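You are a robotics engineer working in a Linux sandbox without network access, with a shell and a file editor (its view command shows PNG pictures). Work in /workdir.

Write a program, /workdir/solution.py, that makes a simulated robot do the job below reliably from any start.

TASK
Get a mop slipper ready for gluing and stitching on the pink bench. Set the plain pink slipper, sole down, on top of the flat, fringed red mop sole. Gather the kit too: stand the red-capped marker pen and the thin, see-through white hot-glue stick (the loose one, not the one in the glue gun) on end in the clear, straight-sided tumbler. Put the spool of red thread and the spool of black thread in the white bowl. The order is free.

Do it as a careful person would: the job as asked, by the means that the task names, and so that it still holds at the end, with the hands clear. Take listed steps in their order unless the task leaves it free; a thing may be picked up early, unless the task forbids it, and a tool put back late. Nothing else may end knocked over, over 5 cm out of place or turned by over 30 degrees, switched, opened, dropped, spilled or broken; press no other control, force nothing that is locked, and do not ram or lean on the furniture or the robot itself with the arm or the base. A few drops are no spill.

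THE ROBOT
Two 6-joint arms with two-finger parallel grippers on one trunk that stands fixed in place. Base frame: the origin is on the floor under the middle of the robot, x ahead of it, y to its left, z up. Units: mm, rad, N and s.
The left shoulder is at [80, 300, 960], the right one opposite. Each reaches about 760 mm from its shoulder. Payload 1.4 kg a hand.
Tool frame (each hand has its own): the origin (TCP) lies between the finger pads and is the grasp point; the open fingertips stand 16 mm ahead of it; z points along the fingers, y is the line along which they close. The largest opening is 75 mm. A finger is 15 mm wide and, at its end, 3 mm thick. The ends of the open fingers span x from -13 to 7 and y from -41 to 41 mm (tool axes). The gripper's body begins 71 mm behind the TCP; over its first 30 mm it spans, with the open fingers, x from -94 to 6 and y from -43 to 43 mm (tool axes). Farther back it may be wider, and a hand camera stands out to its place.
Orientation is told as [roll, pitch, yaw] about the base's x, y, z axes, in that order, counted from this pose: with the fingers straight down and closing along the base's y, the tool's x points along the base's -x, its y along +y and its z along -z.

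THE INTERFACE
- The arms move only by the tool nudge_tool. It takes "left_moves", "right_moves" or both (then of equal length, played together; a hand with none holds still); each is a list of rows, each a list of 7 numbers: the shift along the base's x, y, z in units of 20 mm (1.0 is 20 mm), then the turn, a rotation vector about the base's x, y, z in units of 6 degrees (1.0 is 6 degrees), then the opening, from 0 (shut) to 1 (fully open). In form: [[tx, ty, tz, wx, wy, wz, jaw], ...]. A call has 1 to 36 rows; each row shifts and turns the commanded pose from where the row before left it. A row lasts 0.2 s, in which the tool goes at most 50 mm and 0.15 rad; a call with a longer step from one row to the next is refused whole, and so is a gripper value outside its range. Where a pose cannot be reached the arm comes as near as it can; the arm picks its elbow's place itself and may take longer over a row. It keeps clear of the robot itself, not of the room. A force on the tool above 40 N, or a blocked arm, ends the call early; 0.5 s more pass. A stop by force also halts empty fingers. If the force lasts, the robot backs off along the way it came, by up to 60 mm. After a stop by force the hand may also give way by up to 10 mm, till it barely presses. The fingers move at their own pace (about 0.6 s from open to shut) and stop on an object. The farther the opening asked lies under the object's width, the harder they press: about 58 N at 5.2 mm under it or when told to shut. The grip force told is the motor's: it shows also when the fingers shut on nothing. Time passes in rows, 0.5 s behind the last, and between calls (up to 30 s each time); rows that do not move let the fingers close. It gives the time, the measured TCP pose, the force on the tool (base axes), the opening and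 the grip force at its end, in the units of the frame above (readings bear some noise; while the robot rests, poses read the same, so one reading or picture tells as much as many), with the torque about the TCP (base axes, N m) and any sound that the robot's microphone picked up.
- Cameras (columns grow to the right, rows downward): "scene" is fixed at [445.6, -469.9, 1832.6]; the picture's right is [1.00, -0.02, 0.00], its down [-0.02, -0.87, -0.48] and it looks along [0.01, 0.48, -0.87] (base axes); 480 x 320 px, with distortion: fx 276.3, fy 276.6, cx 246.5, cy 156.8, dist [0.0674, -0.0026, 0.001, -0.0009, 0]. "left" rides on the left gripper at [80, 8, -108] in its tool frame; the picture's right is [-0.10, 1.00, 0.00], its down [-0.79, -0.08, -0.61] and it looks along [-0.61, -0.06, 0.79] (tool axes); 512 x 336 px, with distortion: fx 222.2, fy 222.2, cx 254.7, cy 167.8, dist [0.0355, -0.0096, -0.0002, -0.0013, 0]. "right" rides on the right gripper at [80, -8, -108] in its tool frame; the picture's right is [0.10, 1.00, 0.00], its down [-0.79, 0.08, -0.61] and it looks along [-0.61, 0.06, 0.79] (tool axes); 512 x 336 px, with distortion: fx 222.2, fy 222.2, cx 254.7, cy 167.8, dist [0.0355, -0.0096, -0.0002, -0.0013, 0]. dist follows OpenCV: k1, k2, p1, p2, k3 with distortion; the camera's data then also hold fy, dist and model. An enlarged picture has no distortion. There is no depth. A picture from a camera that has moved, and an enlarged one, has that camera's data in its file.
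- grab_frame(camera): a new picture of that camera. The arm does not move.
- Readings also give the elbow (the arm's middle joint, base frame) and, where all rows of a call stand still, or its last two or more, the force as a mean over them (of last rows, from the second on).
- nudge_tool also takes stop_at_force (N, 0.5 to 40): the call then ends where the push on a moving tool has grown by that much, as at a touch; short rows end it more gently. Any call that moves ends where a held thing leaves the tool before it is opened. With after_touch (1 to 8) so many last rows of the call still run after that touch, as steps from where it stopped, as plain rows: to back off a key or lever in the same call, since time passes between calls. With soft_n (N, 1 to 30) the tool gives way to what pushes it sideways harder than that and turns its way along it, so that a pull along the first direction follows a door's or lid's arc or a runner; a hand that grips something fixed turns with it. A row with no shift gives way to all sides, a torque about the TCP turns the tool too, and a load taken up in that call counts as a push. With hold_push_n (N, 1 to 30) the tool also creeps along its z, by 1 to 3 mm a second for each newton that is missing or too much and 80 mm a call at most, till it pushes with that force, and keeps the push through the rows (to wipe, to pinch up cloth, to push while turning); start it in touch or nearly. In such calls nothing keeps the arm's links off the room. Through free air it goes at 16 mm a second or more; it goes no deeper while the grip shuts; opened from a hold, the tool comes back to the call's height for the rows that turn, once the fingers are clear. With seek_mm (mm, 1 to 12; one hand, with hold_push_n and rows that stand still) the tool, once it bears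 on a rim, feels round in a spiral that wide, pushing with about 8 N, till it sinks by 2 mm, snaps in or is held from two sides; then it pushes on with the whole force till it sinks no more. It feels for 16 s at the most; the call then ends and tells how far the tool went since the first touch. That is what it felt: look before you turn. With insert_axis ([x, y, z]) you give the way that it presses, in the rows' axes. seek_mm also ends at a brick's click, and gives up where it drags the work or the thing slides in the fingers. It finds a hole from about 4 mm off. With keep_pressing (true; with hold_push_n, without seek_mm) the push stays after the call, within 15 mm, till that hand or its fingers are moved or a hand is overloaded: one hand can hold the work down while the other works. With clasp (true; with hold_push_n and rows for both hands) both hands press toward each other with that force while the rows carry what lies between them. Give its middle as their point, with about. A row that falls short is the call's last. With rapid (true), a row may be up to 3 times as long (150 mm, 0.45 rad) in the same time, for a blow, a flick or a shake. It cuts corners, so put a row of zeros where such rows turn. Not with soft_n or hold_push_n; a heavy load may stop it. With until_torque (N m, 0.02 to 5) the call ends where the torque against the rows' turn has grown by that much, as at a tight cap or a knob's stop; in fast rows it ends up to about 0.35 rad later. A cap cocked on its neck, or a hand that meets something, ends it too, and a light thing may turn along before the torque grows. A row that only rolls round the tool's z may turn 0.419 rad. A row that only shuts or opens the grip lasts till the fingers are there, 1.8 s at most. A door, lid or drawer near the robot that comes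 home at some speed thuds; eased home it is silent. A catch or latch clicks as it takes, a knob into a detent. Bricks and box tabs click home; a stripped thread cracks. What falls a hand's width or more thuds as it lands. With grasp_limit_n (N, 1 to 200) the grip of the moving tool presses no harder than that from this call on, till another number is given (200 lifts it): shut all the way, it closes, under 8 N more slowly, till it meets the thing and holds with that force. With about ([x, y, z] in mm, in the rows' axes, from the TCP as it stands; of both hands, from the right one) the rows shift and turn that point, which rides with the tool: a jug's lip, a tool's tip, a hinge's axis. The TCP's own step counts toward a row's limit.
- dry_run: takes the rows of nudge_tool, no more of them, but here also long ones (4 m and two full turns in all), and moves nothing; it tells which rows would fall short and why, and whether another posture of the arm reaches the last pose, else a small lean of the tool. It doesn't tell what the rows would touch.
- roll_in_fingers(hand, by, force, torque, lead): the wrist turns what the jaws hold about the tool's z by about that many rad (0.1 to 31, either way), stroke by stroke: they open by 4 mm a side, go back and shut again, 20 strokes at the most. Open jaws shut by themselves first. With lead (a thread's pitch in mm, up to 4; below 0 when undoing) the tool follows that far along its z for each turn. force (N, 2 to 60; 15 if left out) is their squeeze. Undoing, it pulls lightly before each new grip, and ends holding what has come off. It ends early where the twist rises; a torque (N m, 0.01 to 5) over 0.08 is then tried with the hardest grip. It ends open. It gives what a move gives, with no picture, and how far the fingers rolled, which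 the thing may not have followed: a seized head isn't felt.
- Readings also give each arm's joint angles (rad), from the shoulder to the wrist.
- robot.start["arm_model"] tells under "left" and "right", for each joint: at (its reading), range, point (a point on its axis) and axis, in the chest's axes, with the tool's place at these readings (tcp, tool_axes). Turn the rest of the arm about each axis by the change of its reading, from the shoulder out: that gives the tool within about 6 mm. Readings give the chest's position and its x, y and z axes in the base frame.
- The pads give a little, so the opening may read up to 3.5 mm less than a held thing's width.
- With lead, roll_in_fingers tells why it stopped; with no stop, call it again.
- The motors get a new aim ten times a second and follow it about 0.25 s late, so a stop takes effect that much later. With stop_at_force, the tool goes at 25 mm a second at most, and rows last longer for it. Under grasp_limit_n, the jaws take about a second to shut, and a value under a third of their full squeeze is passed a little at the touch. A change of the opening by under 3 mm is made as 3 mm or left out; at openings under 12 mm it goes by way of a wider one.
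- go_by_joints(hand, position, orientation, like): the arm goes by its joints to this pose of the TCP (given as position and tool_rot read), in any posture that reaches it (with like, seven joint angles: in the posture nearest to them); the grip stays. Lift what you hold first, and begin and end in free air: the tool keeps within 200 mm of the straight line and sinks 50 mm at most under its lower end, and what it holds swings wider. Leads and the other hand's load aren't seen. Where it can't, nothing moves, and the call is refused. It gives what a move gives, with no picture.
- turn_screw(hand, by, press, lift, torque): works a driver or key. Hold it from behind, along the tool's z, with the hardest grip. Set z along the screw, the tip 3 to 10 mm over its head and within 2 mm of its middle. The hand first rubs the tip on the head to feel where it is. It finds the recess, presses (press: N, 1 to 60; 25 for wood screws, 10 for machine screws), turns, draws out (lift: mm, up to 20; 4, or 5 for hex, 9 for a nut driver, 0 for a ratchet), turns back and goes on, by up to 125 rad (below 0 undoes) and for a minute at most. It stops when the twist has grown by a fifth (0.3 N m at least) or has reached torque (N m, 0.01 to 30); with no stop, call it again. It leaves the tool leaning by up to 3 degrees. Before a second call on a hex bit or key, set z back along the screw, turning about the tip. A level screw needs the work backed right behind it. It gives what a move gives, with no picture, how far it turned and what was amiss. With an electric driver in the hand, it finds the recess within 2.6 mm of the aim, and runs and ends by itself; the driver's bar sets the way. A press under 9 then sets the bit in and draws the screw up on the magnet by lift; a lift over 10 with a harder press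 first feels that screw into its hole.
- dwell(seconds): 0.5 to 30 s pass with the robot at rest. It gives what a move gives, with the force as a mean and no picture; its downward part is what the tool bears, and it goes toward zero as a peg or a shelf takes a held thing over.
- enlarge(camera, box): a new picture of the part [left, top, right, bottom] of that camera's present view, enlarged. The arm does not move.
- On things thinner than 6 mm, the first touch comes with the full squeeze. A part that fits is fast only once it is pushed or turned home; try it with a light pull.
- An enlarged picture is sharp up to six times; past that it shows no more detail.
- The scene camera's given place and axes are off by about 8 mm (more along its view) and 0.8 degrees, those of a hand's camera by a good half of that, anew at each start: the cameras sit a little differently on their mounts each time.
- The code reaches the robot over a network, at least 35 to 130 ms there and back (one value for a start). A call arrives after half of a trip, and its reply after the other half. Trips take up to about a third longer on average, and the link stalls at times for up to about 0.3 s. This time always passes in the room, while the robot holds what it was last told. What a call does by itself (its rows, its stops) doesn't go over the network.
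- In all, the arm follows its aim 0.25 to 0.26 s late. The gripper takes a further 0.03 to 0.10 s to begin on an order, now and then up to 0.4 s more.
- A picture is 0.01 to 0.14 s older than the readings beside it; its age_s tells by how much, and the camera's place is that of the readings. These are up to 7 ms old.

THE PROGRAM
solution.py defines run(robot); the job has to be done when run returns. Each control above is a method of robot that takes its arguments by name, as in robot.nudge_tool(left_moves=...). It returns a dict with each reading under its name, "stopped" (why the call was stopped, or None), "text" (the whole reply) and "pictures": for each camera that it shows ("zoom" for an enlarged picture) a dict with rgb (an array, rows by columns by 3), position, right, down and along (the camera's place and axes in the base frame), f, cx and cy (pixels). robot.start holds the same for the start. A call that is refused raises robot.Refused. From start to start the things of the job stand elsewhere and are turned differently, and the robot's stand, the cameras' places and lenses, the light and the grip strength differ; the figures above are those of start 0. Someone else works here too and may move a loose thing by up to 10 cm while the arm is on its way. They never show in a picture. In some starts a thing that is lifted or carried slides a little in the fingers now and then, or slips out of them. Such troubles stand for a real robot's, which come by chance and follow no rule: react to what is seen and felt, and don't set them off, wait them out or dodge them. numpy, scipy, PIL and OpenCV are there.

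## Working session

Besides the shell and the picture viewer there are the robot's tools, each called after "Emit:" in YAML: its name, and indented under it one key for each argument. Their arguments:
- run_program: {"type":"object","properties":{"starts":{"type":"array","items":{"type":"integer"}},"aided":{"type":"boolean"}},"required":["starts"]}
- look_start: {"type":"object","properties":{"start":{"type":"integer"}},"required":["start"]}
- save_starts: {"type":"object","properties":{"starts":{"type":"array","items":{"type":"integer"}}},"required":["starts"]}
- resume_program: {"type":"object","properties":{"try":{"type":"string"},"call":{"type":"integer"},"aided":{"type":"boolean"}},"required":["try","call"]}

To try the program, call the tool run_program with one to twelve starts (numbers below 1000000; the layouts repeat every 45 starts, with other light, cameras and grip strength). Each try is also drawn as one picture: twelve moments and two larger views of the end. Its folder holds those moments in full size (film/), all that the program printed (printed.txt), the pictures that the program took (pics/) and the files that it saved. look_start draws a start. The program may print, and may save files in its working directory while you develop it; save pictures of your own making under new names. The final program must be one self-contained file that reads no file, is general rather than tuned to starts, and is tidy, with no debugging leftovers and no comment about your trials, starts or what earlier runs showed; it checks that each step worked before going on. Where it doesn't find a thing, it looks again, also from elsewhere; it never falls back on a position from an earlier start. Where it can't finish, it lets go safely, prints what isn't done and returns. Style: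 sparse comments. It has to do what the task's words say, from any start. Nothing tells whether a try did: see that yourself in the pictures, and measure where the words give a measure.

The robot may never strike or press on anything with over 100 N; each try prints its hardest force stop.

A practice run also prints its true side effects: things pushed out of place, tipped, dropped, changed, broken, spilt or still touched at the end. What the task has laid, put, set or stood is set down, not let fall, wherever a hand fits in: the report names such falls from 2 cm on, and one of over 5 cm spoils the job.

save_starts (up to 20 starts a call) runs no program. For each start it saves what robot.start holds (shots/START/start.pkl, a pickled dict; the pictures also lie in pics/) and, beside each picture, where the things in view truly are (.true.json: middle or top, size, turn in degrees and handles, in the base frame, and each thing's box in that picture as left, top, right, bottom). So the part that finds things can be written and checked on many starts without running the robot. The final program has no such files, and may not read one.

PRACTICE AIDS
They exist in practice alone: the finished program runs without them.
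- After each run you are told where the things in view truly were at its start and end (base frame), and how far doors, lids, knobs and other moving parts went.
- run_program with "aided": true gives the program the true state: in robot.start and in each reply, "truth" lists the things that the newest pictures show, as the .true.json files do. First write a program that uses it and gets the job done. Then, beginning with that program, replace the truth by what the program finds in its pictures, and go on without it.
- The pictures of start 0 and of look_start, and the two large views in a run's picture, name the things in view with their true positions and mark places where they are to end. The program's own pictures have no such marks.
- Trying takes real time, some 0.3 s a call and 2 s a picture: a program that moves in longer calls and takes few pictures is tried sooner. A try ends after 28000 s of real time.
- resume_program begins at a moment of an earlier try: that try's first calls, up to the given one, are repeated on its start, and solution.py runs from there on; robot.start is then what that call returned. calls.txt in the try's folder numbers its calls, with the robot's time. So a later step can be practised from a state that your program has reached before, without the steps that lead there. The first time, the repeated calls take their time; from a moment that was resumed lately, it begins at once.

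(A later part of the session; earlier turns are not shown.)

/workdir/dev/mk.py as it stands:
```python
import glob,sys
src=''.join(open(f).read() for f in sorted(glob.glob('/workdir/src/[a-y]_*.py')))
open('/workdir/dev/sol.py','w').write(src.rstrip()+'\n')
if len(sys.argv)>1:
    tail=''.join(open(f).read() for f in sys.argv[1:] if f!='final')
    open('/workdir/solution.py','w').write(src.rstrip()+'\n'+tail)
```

```bash
cd /workdir/dev; python3 mk.py final; python3 s.py 051; python3 dr.py 051; grep -n "choose\|SETBACK\|STOPPED\|set_jaw \[0\]" ../runs/051_start6498/notes.txt | cut -c1-170 | head -70
```

```text
051_start6439  OK  | sl  1/-180/0 sp 21/ 0 sp 20/ 0 ma 11/96/8 gl 16/73/7 | t322 cpu 73   
051_start6453  OK  | sl  7/   1/0 sp 21/180 sp 20/ 0 ma  8/90/9 gl 11/93/8 | t437 cpu 107   
051_start6474  OK  | sl  1/  -1/0 sp 12/11 sp 20/ 0 ma  9/90/9 gl 16/81/8 | t454 cpu 115   
051_start6484  OK  | sl  3/-179/0 sp 24/12 sp 21/ 0 ma 10/90/9 gl  8/116/7 | t708 cpu 209  ['the marker has moved'] 
051_start6498  BAD slipper | sl 216/ -17/0 sp 17/90 sp 18/90 ma  9/91/9 gl? | t1138 cpu 246  ['the mop sole has moved', 'the mop sole has moved', 'the mop sole has moved', 'the mop sole has moved', 'the mop sole has moved', 'the mop sole has moved', 'the mop sole has moved', 'the mop sole has moved', 'the mop sole has moved', 'the mop sole has moved', 'the mop sole has moved', 'the mop sole has moved', 'the mop sole has moved', 'the mop sole has moved', 'the mop sole has moved', 'the mop sole has moved', 'the mop sole has moved', 'the mop sole has moved', 'the mop sole has moved', 'the mop sole has moved', 'the mop sole has moved', 'something is in the way', 'something is in the way'] Not done: the slipper is not in its place (mop sole).
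051_start6519  OK  | sl  4/  -1/0 sp 22/ 0 sp 20/ 0 ma  9/90/9 gl? | t396 cpu 95   
051_start6529  OK  | sl  5/ 179/0 sp 23/ 0 sp 22/ 0 ma 12/93/8 gl? | t373 cpu 82   
051_start6574  BAD spool | sl  2/ 178/0 sp 184/ 0 sp 21/ 0 ma 11/90/9 gl? | t931 cpu 276  ['the glue stick is not where it was'] Not done: the red spool is not in its place (bowl).
051_start6453 layout 18 
   70 take right c4.0 pitch42 dist 614 [636.0, -86.0, 821.0] tilt 0 -> (array([96., 69.,  0.]), 180) 
  155 draw right c50.7 pitch72 dist 784 [780.0, 11.0, 821.0] tilt 0 -> (array([-17., -13.,  -7.]), 90) 
  172 draw right c32.3 pitch63 dist 764 [763.0, -2.0, 814.0] tilt 90 -> (array([-31., -15.,   7.]), 180) 
  187 draw right c7.5 pitch63 dist 729 [732.0, -17.0, 821.0] tilt 180 -> (array([-26., -29.,   1.]), 180) 
  204 take right c6.5 pitch57 dist 695 [707.0, -46.0, 822.0] tilt 179 -> None 
051_start6474 layout 39 
  204 draw left c26.2 pitch69 dist 770 [764.0, -13.0, 821.0] tilt 0 -> (array([-8.,  0.,  0.]), 0) 
  222 draw left c17.9 pitch69 dist 763 [756.0, -13.0, 821.0] tilt 0 -> (array([-35.,  23.,   0.]), 0) 
  237 take left c10.3 pitch60 dist 722 [721.0, 10.0, 821.0] tilt 0 -> None 
051_start6484 layout 4 
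  165 draw right c33.0 pitch63 dist 729 [767.0, -121.0, 821.0] tilt 0 -> (array([0., 0., 0.]), 0) 
  180 draw right c33.7 pitch63 dist 729 [767.0, -121.0, 821.0] tilt 0 -> (array([0., 0., 0.]), 0) 
  198 draw right c33.6 pitch63 dist 729 [767.0, -121.0, 821.0] tilt 0 -> (array([0., 0., 0.]), 0) 
  214 draw right c34.0 pitch63 dist 729 [767.0, -121.0, 821.0] tilt 0 -> (array([0., 0., 0.]), 0) 
  231 draw right c34.2 pitch63 dist 729 [767.0, -121.0, 821.0] tilt 0 -> (array([0., 0., 0.]), 0) 
  248 draw right c34.1 pitch63 dist 729 [767.0, -121.0, 821.0] tilt 0 -> (array([1., 0., 0.]), 0) 
  263 draw right c33.9 pitch63 dist 730 [768.0, -121.0, 821.0] tilt 0 -> (array([0., 0., 0.]), 0) 
  279 draw right c34.0 pitch63 dist 730 [768.0, -121.0, 821.0] tilt 0 -> (array([0., 0., 0.]), 0) 
  294 draw right c33.8 pitch63 dist 730 [768.0, -121.0, 821.0] tilt 0 -> (array([-38.,  25.,   0.]), 0) 
  309 take right c17.9 pitch54 dist 700 [730.0, -96.0, 821.0] tilt 0 -> None 
051_start6498 layout 18 Not done: the slipper is not in its place (mop sole).
  212 take right c4.1 pitch48 dist 614 [636.0, -86.0, 821.0] tilt 0 -> (array([-51., 106.,   0.]), 90) 
  706 draw right c64.8 pitch72 dist 784 [780.0, 11.0, 821.0] tilt 0 -> (array([-19., -10.,  -7.]), 90) 
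  721 draw right c34.3 pitch60 dist 763 [761.0, 1.0, 814.0] tilt 90 -> (array([-28., -13.,   7.]), 180) 
  739 draw right c7.9 pitch63 dist 732 [733.0, -12.0, 821.0] tilt 180 -> (array([-29., -31.,   0.]), 180) 
  754 take right c8.5 pitch57 dist 693 [704.0, -43.0, 821.0] tilt 180 -> None [' in go something is in the way', ' in go something is in the way']
051_start6519 layout 39 
  155 draw left c26.6 pitch69 dist 770 [764.0, -13.0, 821.0] tilt 0 -> (array([-15.,  13.,   0.]), 0) 
  170 draw left c12.4 pitch66 dist 751 [749.0, 0.0, 821.0] tilt 0 -> (array([-23.,  24.,   0.]), 0) 
  184 take left c10.8 pitch60 dist 721 [726.0, 24.0, 821.0] tilt 0 -> None 
051_start6529 layout 4 
  164 draw right c32.1 pitch63 dist 729 [767.0, -121.0, 821.0] tilt 0 -> (array([0., 0., 0.]), 0) 
  179 take right c26.4 pitch60 dist 729 [767.0, -121.0, 821.0] tilt 0 -> None 
051_start6574 layout 4 Not done: the red spool is not in its place (bowl).
  170 draw right c31.9 pitch63 dist 729 [767.0, -121.0, 821.0] tilt 0 -> (array([0., 0., 0.]), 0) 
  186 draw right c32.1 pitch63 dist 729 [767.0, -121.0, 821.0] tilt 0 -> (array([0., 0., 0.]), 0) 
  202 draw right c32.1 pitch63 dist 729 [767.0, -121.0, 821.0] tilt 0 -> (array([0., 0., 0.]), 0) 
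  218 draw right c32.1 pitch63 dist 729 [767.0, -121.0, 821.0] tilt 0 -> (array([0., 0., 0.]), 0) 
  235 draw right c32.2 pitch63 dist 729 [767.0, -121.0, 821.0] tilt 0 -> (array([0., 0., 0.]), 0) 
  253 draw right c32.2 pitch63 dist 729 [767.0, -121.0, 821.0] tilt 0 -> (array([0., 0., 0.]), 0) 
  270 draw right c32.0 pitch63 dist 729 [767.0, -121.0, 821.0] tilt 0 -> (array([1., 0., 0.]), 0) 
  288 draw right c32.1 pitch63 dist 730 [768.0, -121.0, 821.0] tilt 0 -> (array([0., 0., 0.]), 0) 
  304 draw right c32.0 pitch63 dist 730 [768.0, -121.0, 821.0] tilt 0 -> (array([0., 0., 0.]), 0) 
  319 draw right c32.2 pitch63 dist 730 [768.0, -121.0, 821.0] tilt 0 -> (array([0., 0., 0.]), 0) 
  335 draw right c31.9 pitch63 dist 730 [768.0, -121.0, 821.0] tilt 0 -> (array([0., 0., 0.]), 0) 
  351 draw right c32.2 pitch63 dist 730 [768.0, -121.0, 821.0] tilt 0 -> (array([1., 0., 0.]), 0) 
  368 draw right c32.2 pitch63 dist 731 [769.0, -121.0, 821.0] tilt 0 -> (array([0., 0., 0.]), 0) 
  384 draw right c32.2 pitch63 dist 731 [769.0, -121.0, 821.0] tilt 0 -> (array([0., 0., 0.]), 0) 
46: 33 choose  -> [left,slipper,direct] 
63: 45 set_jaw [0] ->  gap 44.1 at [633.2 211.  851.6]
64: 46 set_jaw [0] ->  gap 38.1 at [633.5 211.5 851.8]
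65: 47 set_jaw [0] ->  gap 37.1 at [633.6 211.8 851.8]
82: 60 SETBACK in last_look the mop sole has moved
117: 80 SETBACK in last_look the mop sole has moved
152: 99 SETBACK in last_look the mop sole has moved
188:119 choose  -> [left,slipper,direct] 
204:131 set_jaw [0] ->  gap 36.8 at [639.2 224.1 849.8]
205:132 set_jaw [0] ->  gap 36.0 at [639.1 224.  849.4]
222:143 SETBACK in last_look the mop sole has moved
257:163 SETBACK in last_look the mop sole has moved
292:181 SETBACK in last_look the mop sole has moved
332:199 choose  -> [right,black spool,direct] 
351:218 set_jaw [0] ->  gap 26.2 at [634.2 -87.6 834.1]
352:219 set_jaw [0] ->  gap 26.2 at [634.2 -87.6 834.1]
385:235 choose  -> [right,glue stick,direct] 
406:252 set_jaw [0] ->  gap 5.6 at [507.6 -85.9 815.6]
407:253 set_jaw [0] ->  gap 5.6 at [507.6 -85.9 815.6]
435:265 choose  -> [left,slipper,direct] 
451:277 set_jaw [0] ->  gap 37.4 at [640.1 226.9 852.1]
452:278 set_jaw [0] ->  gap 37.1 at [640.  226.9 851.9]
469:288 SETBACK in last_look the mop sole has moved
504:305 SETBACK in last_look the mop sole has moved
539:325 SETBACK in last_look the mop sole has moved
580:345 choose  -> [left,slipper,direct] 
596:358 set_jaw [0] ->  gap 57.7 at [637.3 217.2 852. ]
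597:359 set_jaw [0] ->  gap 47.2 at [637.4 217.7 851.2]
598:360 set_jaw [0] ->  gap 37.8 at [637.5 218.4 851.2]
599:361 set_jaw [0] ->  gap 37.1 at [638.  219.  851.5]
616:370 SETBACK in last_look the mop sole has moved
651:389 SETBACK in last_look the mop sole has moved
686:409 SETBACK in last_look the mop sole has moved
729:427 choose  -> [left,slipper,direct] 
746:439 set_jaw [0] ->  gap 37.1 at [639.  226.  849.2]
747:440 set_jaw [0] ->  gap 36.4 at [639.  226.3 849.2]
764:451 SETBACK in last_look the mop sole has moved
799:470 SETBACK in last_look the mop sole has moved
834:490 SETBACK in last_look the mop sole has moved
877:510 choose  -> [left,slipper,direct] 
894:524 set_jaw [0] ->  gap 38.1 at [638.1 223.2 850.5]
895:525 set_jaw [0] ->  gap 37.4 at [638.3 223.4 850.7]
912:535 SETBACK in last_look the mop sole has moved
947:553 SETBACK in last_look the mop sole has moved
982:571 SETBACK in last_look the mop sole has moved
1025:592 choose  -> [left,slipper,direct] 
1042:605 set_jaw [0] ->  gap 36.8 at [633.5 223.5 848.1]
1043:606 set_jaw [0] ->  gap 36.8 at [633.4 223.8 848. ]
1060:616 SETBACK in last_look the mop sole has moved
1095:638 SETBACK in last_look the mop sole has moved
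1130:655 SETBACK in last_look the mop sole has moved
1173:673 choose  -> [right,marker,direct] 
1191:685 set_jaw [0] ->  gap 15.7 at [ 506.  -322.9  816.2]
1192:686 set_jaw [0] ->  gap 15.7 at [ 506.  -322.9  816.2]
1223:698 choose  -> [right,red spool,draw] 
1225:699 set_jaw [0] ->  gap 0.0 at [ 234.3 -300.4  979.2]
1257:713 choose  -> [right,red spool,draw] 
1259:714 set_jaw [0] ->  gap 0.0 at [ 232.7 -298.5  977.5]
1293:728 choose  -> [right,red spool,draw] 
1295:729 set_jaw [0] ->  gap 1.0 at [ 231.5 -300.8  977.9]
1320:745 choose  -> [right,red spool,direct] 
1337:762 set_jaw [0] ->  gap 26.6 at [704.  -44.9 834.3]
1338:763 set_jaw [0] ->  gap 26.6 at [704.  -44.9 834.3]
1347:773 SETBACK in go something is in the way
1348:775 SETBACK in go something is in the way
1384:801 choose  ->  
1414:814 choose  ->  
```

View /workdir/runs/051_start6498/film.png

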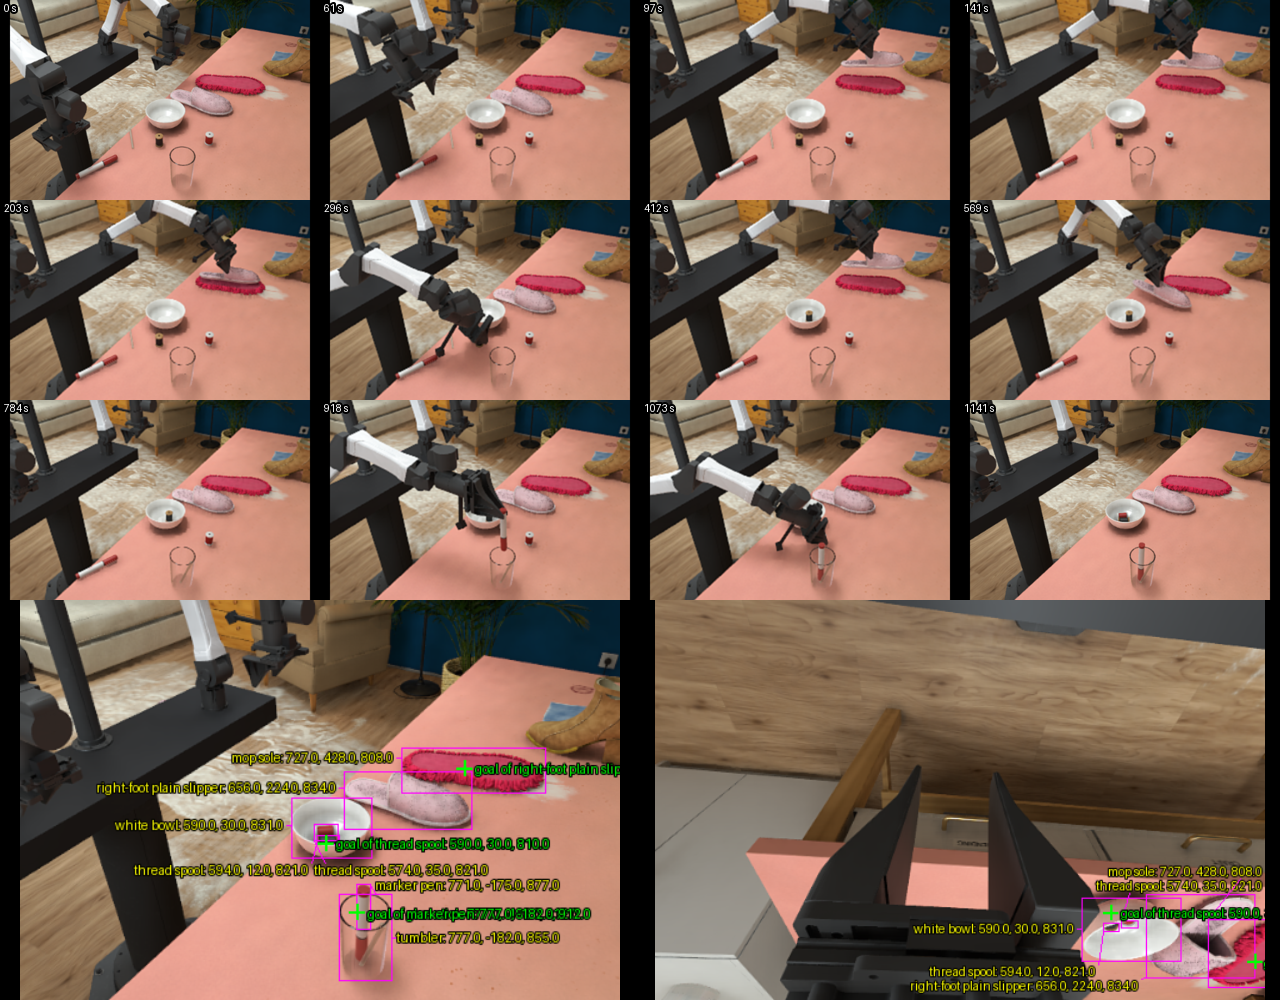

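```bash
cd /workdir/dev; sed -n 38,122p ../runs/051_start6498/notes.txt | cut -c1-250
```

```text
 31 fuse [right] -> bowl:[1.00,0.34] slipp:[1.00,0.19] marke:[0.91,1.00] black:[0.90,0.27] glue :[0.69,1.00] 
 31 fuse [right] -> mop s:[0.35,0.20] bowl:[1.00,0.62] slipp:[0.96,0.54] marke:[0.94,0.89] black:[0.94,1.00] tumbl:[0.45,0.90] glue :[0.63,1.00] 
 32 travel [right,[ 235. -300.  975.]] ->  err [-0.3 -0.9  0.7] gap 74.9 
 33 survey [] ->  
    left [-0.1  0.  -0.   3.4 -2.3  3.5  1.1  0.9 -0.2] [-0.  -0.5  0.8 -2.4 -2.3  2.7]
    right [-0.   0.   0.   1.2 -0.3  1.4 -0.7  1.  -0.2] [ 0.1  0.4  0.4 -2.8  0.4  1.4]
    mop s [ 698.4  424.6 -153.6] bowl [590.6  29.4   0. ] slipp [650.7 210.7   0.3] marke [ 527.5 -274.1   67.2] red s [780.9  11.7   0. ] black [637.1 -85.1   0. ] tumbl [ 778.5 -180.7    0. ] glue  [ 526.3 -102.7  134.3]
 33 taking [left,slipper,False] -> Move(c2.9 p[630.6 210.6 849.4] pitch44 gap75) 
 33 choose  -> [left,slipper,direct] 
 33 taking [left,slipper,False] -> Move(c2.9 p[630.6 210.6 849.4] pitch44 gap75) 
 34 travel [left,[630.6 210.6 919.4]] ->  err [-0.6 -0.5  1.8] gap 74.9 
 36 fuse [left] -> mop s:[0.40,0.44] bowl:[1.00,0.31] slipp:[0.96,0.61] red s:[0.96,1.00] 
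 36 fuse [scene] -> mop s:[0.69,0.79] bowl:[0.88,0.89] slipp:[0.95,0.92] red s:[1.00,1.00] black:[0.89,1.00] glue :[0.82,1.00] 
 36 look [left,slipper] ->  
 36 taking [left,slipper,False] -> Move(c5.9 p[630.7 210.7 849.4] pitch44 gap75) 
 37 go [[630.7 210.7 919.4]] ->  err [-0.6 -0.7 -1. ] F [-2.3, -0.4, 0.9] gap 74.9 n=2 
 37 approach [left,slipper,f,70] -> Move(c5.9 p[630.7 210.7 849.4] pitch44 gap75) 
 38 go [[630.7 210.7 888.5]] ->  err [-1.2  0.2 -1. ] F [-1.0, 0.3, 1.3] gap 74.9 n=2 
 40 fuse [left] -> mop s:[0.39,0.47] slipp:[0.83,0.60] red s:[0.96,1.00] 
 40 fuse [scene] -> mop s:[0.69,0.78] bowl:[0.88,0.89] slipp:[0.95,0.90] red s:[1.00,1.00] black:[0.89,1.00] glue :[0.82,1.00] 
 40 search [slipper,25] -> [0.85,S,[651.1 210.9 800. ]] 
 40 look [left,slipper] ->  
 40 last_look [left,slipper,Move(c5.9 p[630.7 210.7 849.4] pitch44 gap75)] -> [630.7 210.8 849.4] 
 41 go [[630.7 210.8 888.5]] ->  err [ 0.1  0.6 -2.8] F [-5.9, 0.8, -0.1] gap 74.9 n=1.2 
 44 go [[630.7 210.8 849.4],7] ->  err [ 2.4 -0.6  2.5] F [-5.8, 0.7, 1.2] gap 74.9 n=2 
 45 set_jaw [0] ->  gap 44.1 at [633.2 211.  851.6]
 46 set_jaw [0] ->  gap 38.1 at [633.5 211.5 851.8]
 47 set_jaw [0] ->  gap 37.1 at [633.6 211.8 851.8]
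 47 take [left,slipper,False] ->  
 48 go [[633.6 211.8 896.8],10] ->  err [ -5.8   1.2 -12. ] F [0.4, -0.1, -1.9] gap 36.0 n=None TRUE [644.0, 219.0, 865.0] foot 830 tilt 1 yaw -2 d=[-0.8  5.6 -8.5]
 49 travel [left,[682.6 417.1 953.8]] ->  err [-1.5  0.8  1.6] gap 36.0 TRUE [695.0, 428.0, 937.0] foot 891 tilt 5 yaw 24 d=[-2.2  2.4 -8.4]
 51 fuse [left] ->  
 51 fuse [scene] -> mop s:[0.73,1.00] bowl:[0.98,0.51] 
 51 search [mop sole,25] -> [0.65,S,[701.9 417.4 800. ]] 
 51 look [left,mop sole] ->  
 55 go [[682.6 417.1 953.8]] ->  err [-4.1  0.3 -4.6] F [-3.3, -0.5, -3.0] gap 36.0 n=2 TRUE [693.0, 427.0, 930.0] foot 887 tilt 4 yaw 24 d=[-1.3  1.8 -8.9]
 55 approach [left,mop sole,f,80] -> Move(c2.0 p[682.6 417.1 873.8] pitch44 gap75) 
 58 go [[682.6 417.1 885.8],12] ->  err [-0.7  0.6 -1.7] F [-5.3, -0.9, -1.0] gap 36.0 n=1.5 TRUE [696.0, 427.0, 865.0] foot 829 tilt 1 yaw 24 d=[-1.3  1.6 -8. ]
 60 fuse [left] ->  
 60 fuse [scene] -> mop s:[0.63,0.60] bowl:[0.98,0.51] 
 60 search [mop sole,140] -> [0.83,S,[704.8 409.1 800. ]] 
 60 fuse [left] ->  
 60 fuse [scene] -> mop s:[0.99,0.63] bowl:[0.98,0.51] 
 60 look [left,mop sole] ->  
 60 SETBACK in last_look the mop sole has moved
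 61 go [[681.9 417.7 926.8],12] ->  err [-1.5 -0.1 -5.9] F [-2.4, 0.0, -2.8] gap 36.0 n=None TRUE [694.0, 426.0, 902.0] foot 863 tilt 2 yaw 24 d=[-1.9  0.7 -8.1]
 62 travel [left,[633.6 211.8 896.8]] ->  err [-4.8 -0.3 -5.6] gap 36.0 TRUE [644.0, 215.0, 873.0] foot 837 tilt 1 yaw -2 d=[-1.8  3.3 -7. ]
 70 fuse [scene] -> mop s:[0.11,0.21] bowl:[0.88,1.00] marke:[0.89,1.00] red s:[0.99,1.00] black:[0.87,1.00] tumbl:[0.99,1.00] glue :[0.86,1.00] 
 70 fuse [scene] -> mop s:[-0.01,0.10] bowl:[0.89,1.00] marke:[0.90,1.00] red s:[1.00,1.00] black:[0.90,1.00] tumbl:[0.99,1.00] glue :[0.82,1.00] 
 70 fuse [scene] -> mop s:[0.25,0.31] bowl:[0.90,1.00] red s:[1.00,1.00] black:[0.90,1.00] tumbl:[1.00,0.08] glue :[0.80,1.00] 
 70 fuse [scene] -> mop s:[0.38,0.54] bowl:[0.83,0.59] 
 70 fuse [scene] -> mop s:[0.58,0.59] bowl:[0.88,1.00] marke:[0.89,1.00] red s:[0.99,1.00] black:[0.90,1.00] tumbl:[0.99,1.00] glue :[0.86,1.00] 
 70 fuse [scene] -> mop s:[0.57,0.64] bowl:[0.89,1.00] marke:[0.99,0.77] red s:[1.00,1.00] black:[0.91,1.00] tumbl:[0.99,1.00] glue :[0.84,1.00] 
 70 fuse [scene] -> mop s:[0.54,0.64] bowl:[0.90,1.00] red s:[1.00,1.00] black:[0.91,1.00] tumbl:[0.99,1.00] glue :[0.96,0.48] 
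 70 fuse [scene] -> mop s:[0.51,0.64] bowl:[1.00,0.47] 
 70 search [mop sole,140] -> [0.89,S,[701.7 423.4 800. ]] 
 70 fuse [scene] -> mop s:[0.90,0.22] bowl:[0.89,1.00] marke:[0.89,1.00] red s:[1.00,1.00] black:[0.88,1.00] tumbl:[0.99,1.00] glue :[0.85,1.00] 
 70 fuse [scene] -> mop s:[1.00,0.10] bowl:[0.89,1.00] marke:[0.90,1.00] red s:[1.00,1.00] black:[0.90,1.00] tumbl:[0.99,1.00] glue :[0.82,1.00] 
 70 fuse [scene] -> mop s:[0.83,0.35] bowl:[0.90,1.00] red s:[1.00,1.00] black:[0.90,1.00] tumbl:[1.00,0.08] glue :[0.80,1.00] 
 70 fuse [scene] -> mop s:[0.83,0.56] bowl:[0.83,0.59] 
 70 fuse [scene] -> mop s:[0.92,0.62] bowl:[0.88,1.00] marke:[0.88,1.00] red s:[1.00,1.00] black:[0.90,1.00] tumbl:[0.99,1.00] glue :[0.86,1.00] 
 70 fuse [scene] -> mop s:[0.91,0.67] bowl:[0.89,1.00] marke:[0.99,0.77] red s:[1.00,1.00] black:[0.91,1.00] tumbl:[0.99,1.00] glue :[0.84,1.00] 
 70 fuse [scene] -> mop s:[0.88,0.67] bowl:[0.90,1.00] red s:[1.00,1.00] black:[0.91,1.00] tumbl:[0.99,1.00] glue :[0.96,0.48] 
 70 fuse [scene] -> mop s:[0.87,0.67] bowl:[1.00,0.47] 
 70 look_around [] ->  
 71 travel [left,[683.5 417.5 953.8]] ->  err [-3.3  0.2 -3.3] gap 36.0 TRUE [694.0, 428.0, 931.0] foot 892 tilt 2 yaw 16 d=[-2.6  4.7 -8.7]
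 73 fuse [left] ->  
 73 fuse [scene] -> mop s:[0.76,1.00] bowl:[0.98,0.56] 
 73 search [mop sole,25] -> [0.65,S,[702.6 416.3 800. ]] 
 73 look [left,mop sole] ->  
 76 go [[683.6 417.5 953.8]] ->  err [-1.6 -0.5  2.1] F [-4.2, -1.3, -1.5] gap 36.0 n=2 TRUE [698.0, 425.0, 938.0] foot 892 tilt 5 yaw 16 d=[-1.   2.3 -8. ]
 76 approach [left,mop sole,f,80] -> Move(c0.0 p[683.6 417.5 873.8] pitch44 gap75) 
 78 go [[683.6 417.5 885.8],12] ->  err [-0.2 -0.9 -3. ] F [1.7, -0.1, 0.6] gap 36.0 n=1.5 TRUE [698.0, 423.0, 863.0] foot 828 tilt 0 yaw 16 d=[-1.5  0.9 -8.6]
 80 fuse [left] ->  
 80 fuse [scene] -> mop s:[0.62,0.60] bowl:[0.98,0.56] 
 80 search [mop sole,140] -> [0.83,S,[705.  408.3 800. ]] 
 80 fuse [left] ->  
 80 fuse [scene] -> mop s:[0.99,0.62] bowl:[0.98,0.56] 
 80 look [left,mop sole] ->  
 80 SETBACK in last_look the mop sole has moved
 81 go [[683.4 416.5 926.8],12] ->  err [-3.8  0.3 -8.8] F [-1.2, -0.6, -3.2] gap 36.0 n=None TRUE [694.0, 424.0, 898.0] foot 861 tilt 1 yaw 16 d=[-1.9  1.6 -9.1]
 82 travel [left,[633.6 211.8 896.8]] ->  err [-4.6  0.1 -3.3] gap 35.0 TRUE [645.0, 215.0, 874.0] foot 835 tilt 5 yaw -1 d=[-1.2  2.7 -8.4]
 90 fuse [scene] -> mop s:[0.10,0.20] bowl:[0.89,1.00] marke:[0.89,1.00] red s:[0.99,1.00] black:[0.90,1.00] tumbl:[0.99,1.00] glue :[0.85,1.00] 
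 90 fuse [scene] -> mop s:[-0.02,0.10] bowl:[0.89,1.00] marke:[0.90,1.00] red s:[1.00,1.00] black:[0.90,1.00] tumbl:[0.99,1.00] glue :[0.83,1.00] 
 90 fuse [scene] -> mop s:[0.23,0.30] bowl:[0.90,1.00] red s:[1.00,1.00] black:[0.90,1.00] tumbl:[1.00,0.07] glue :[0.81,1.00] 
```

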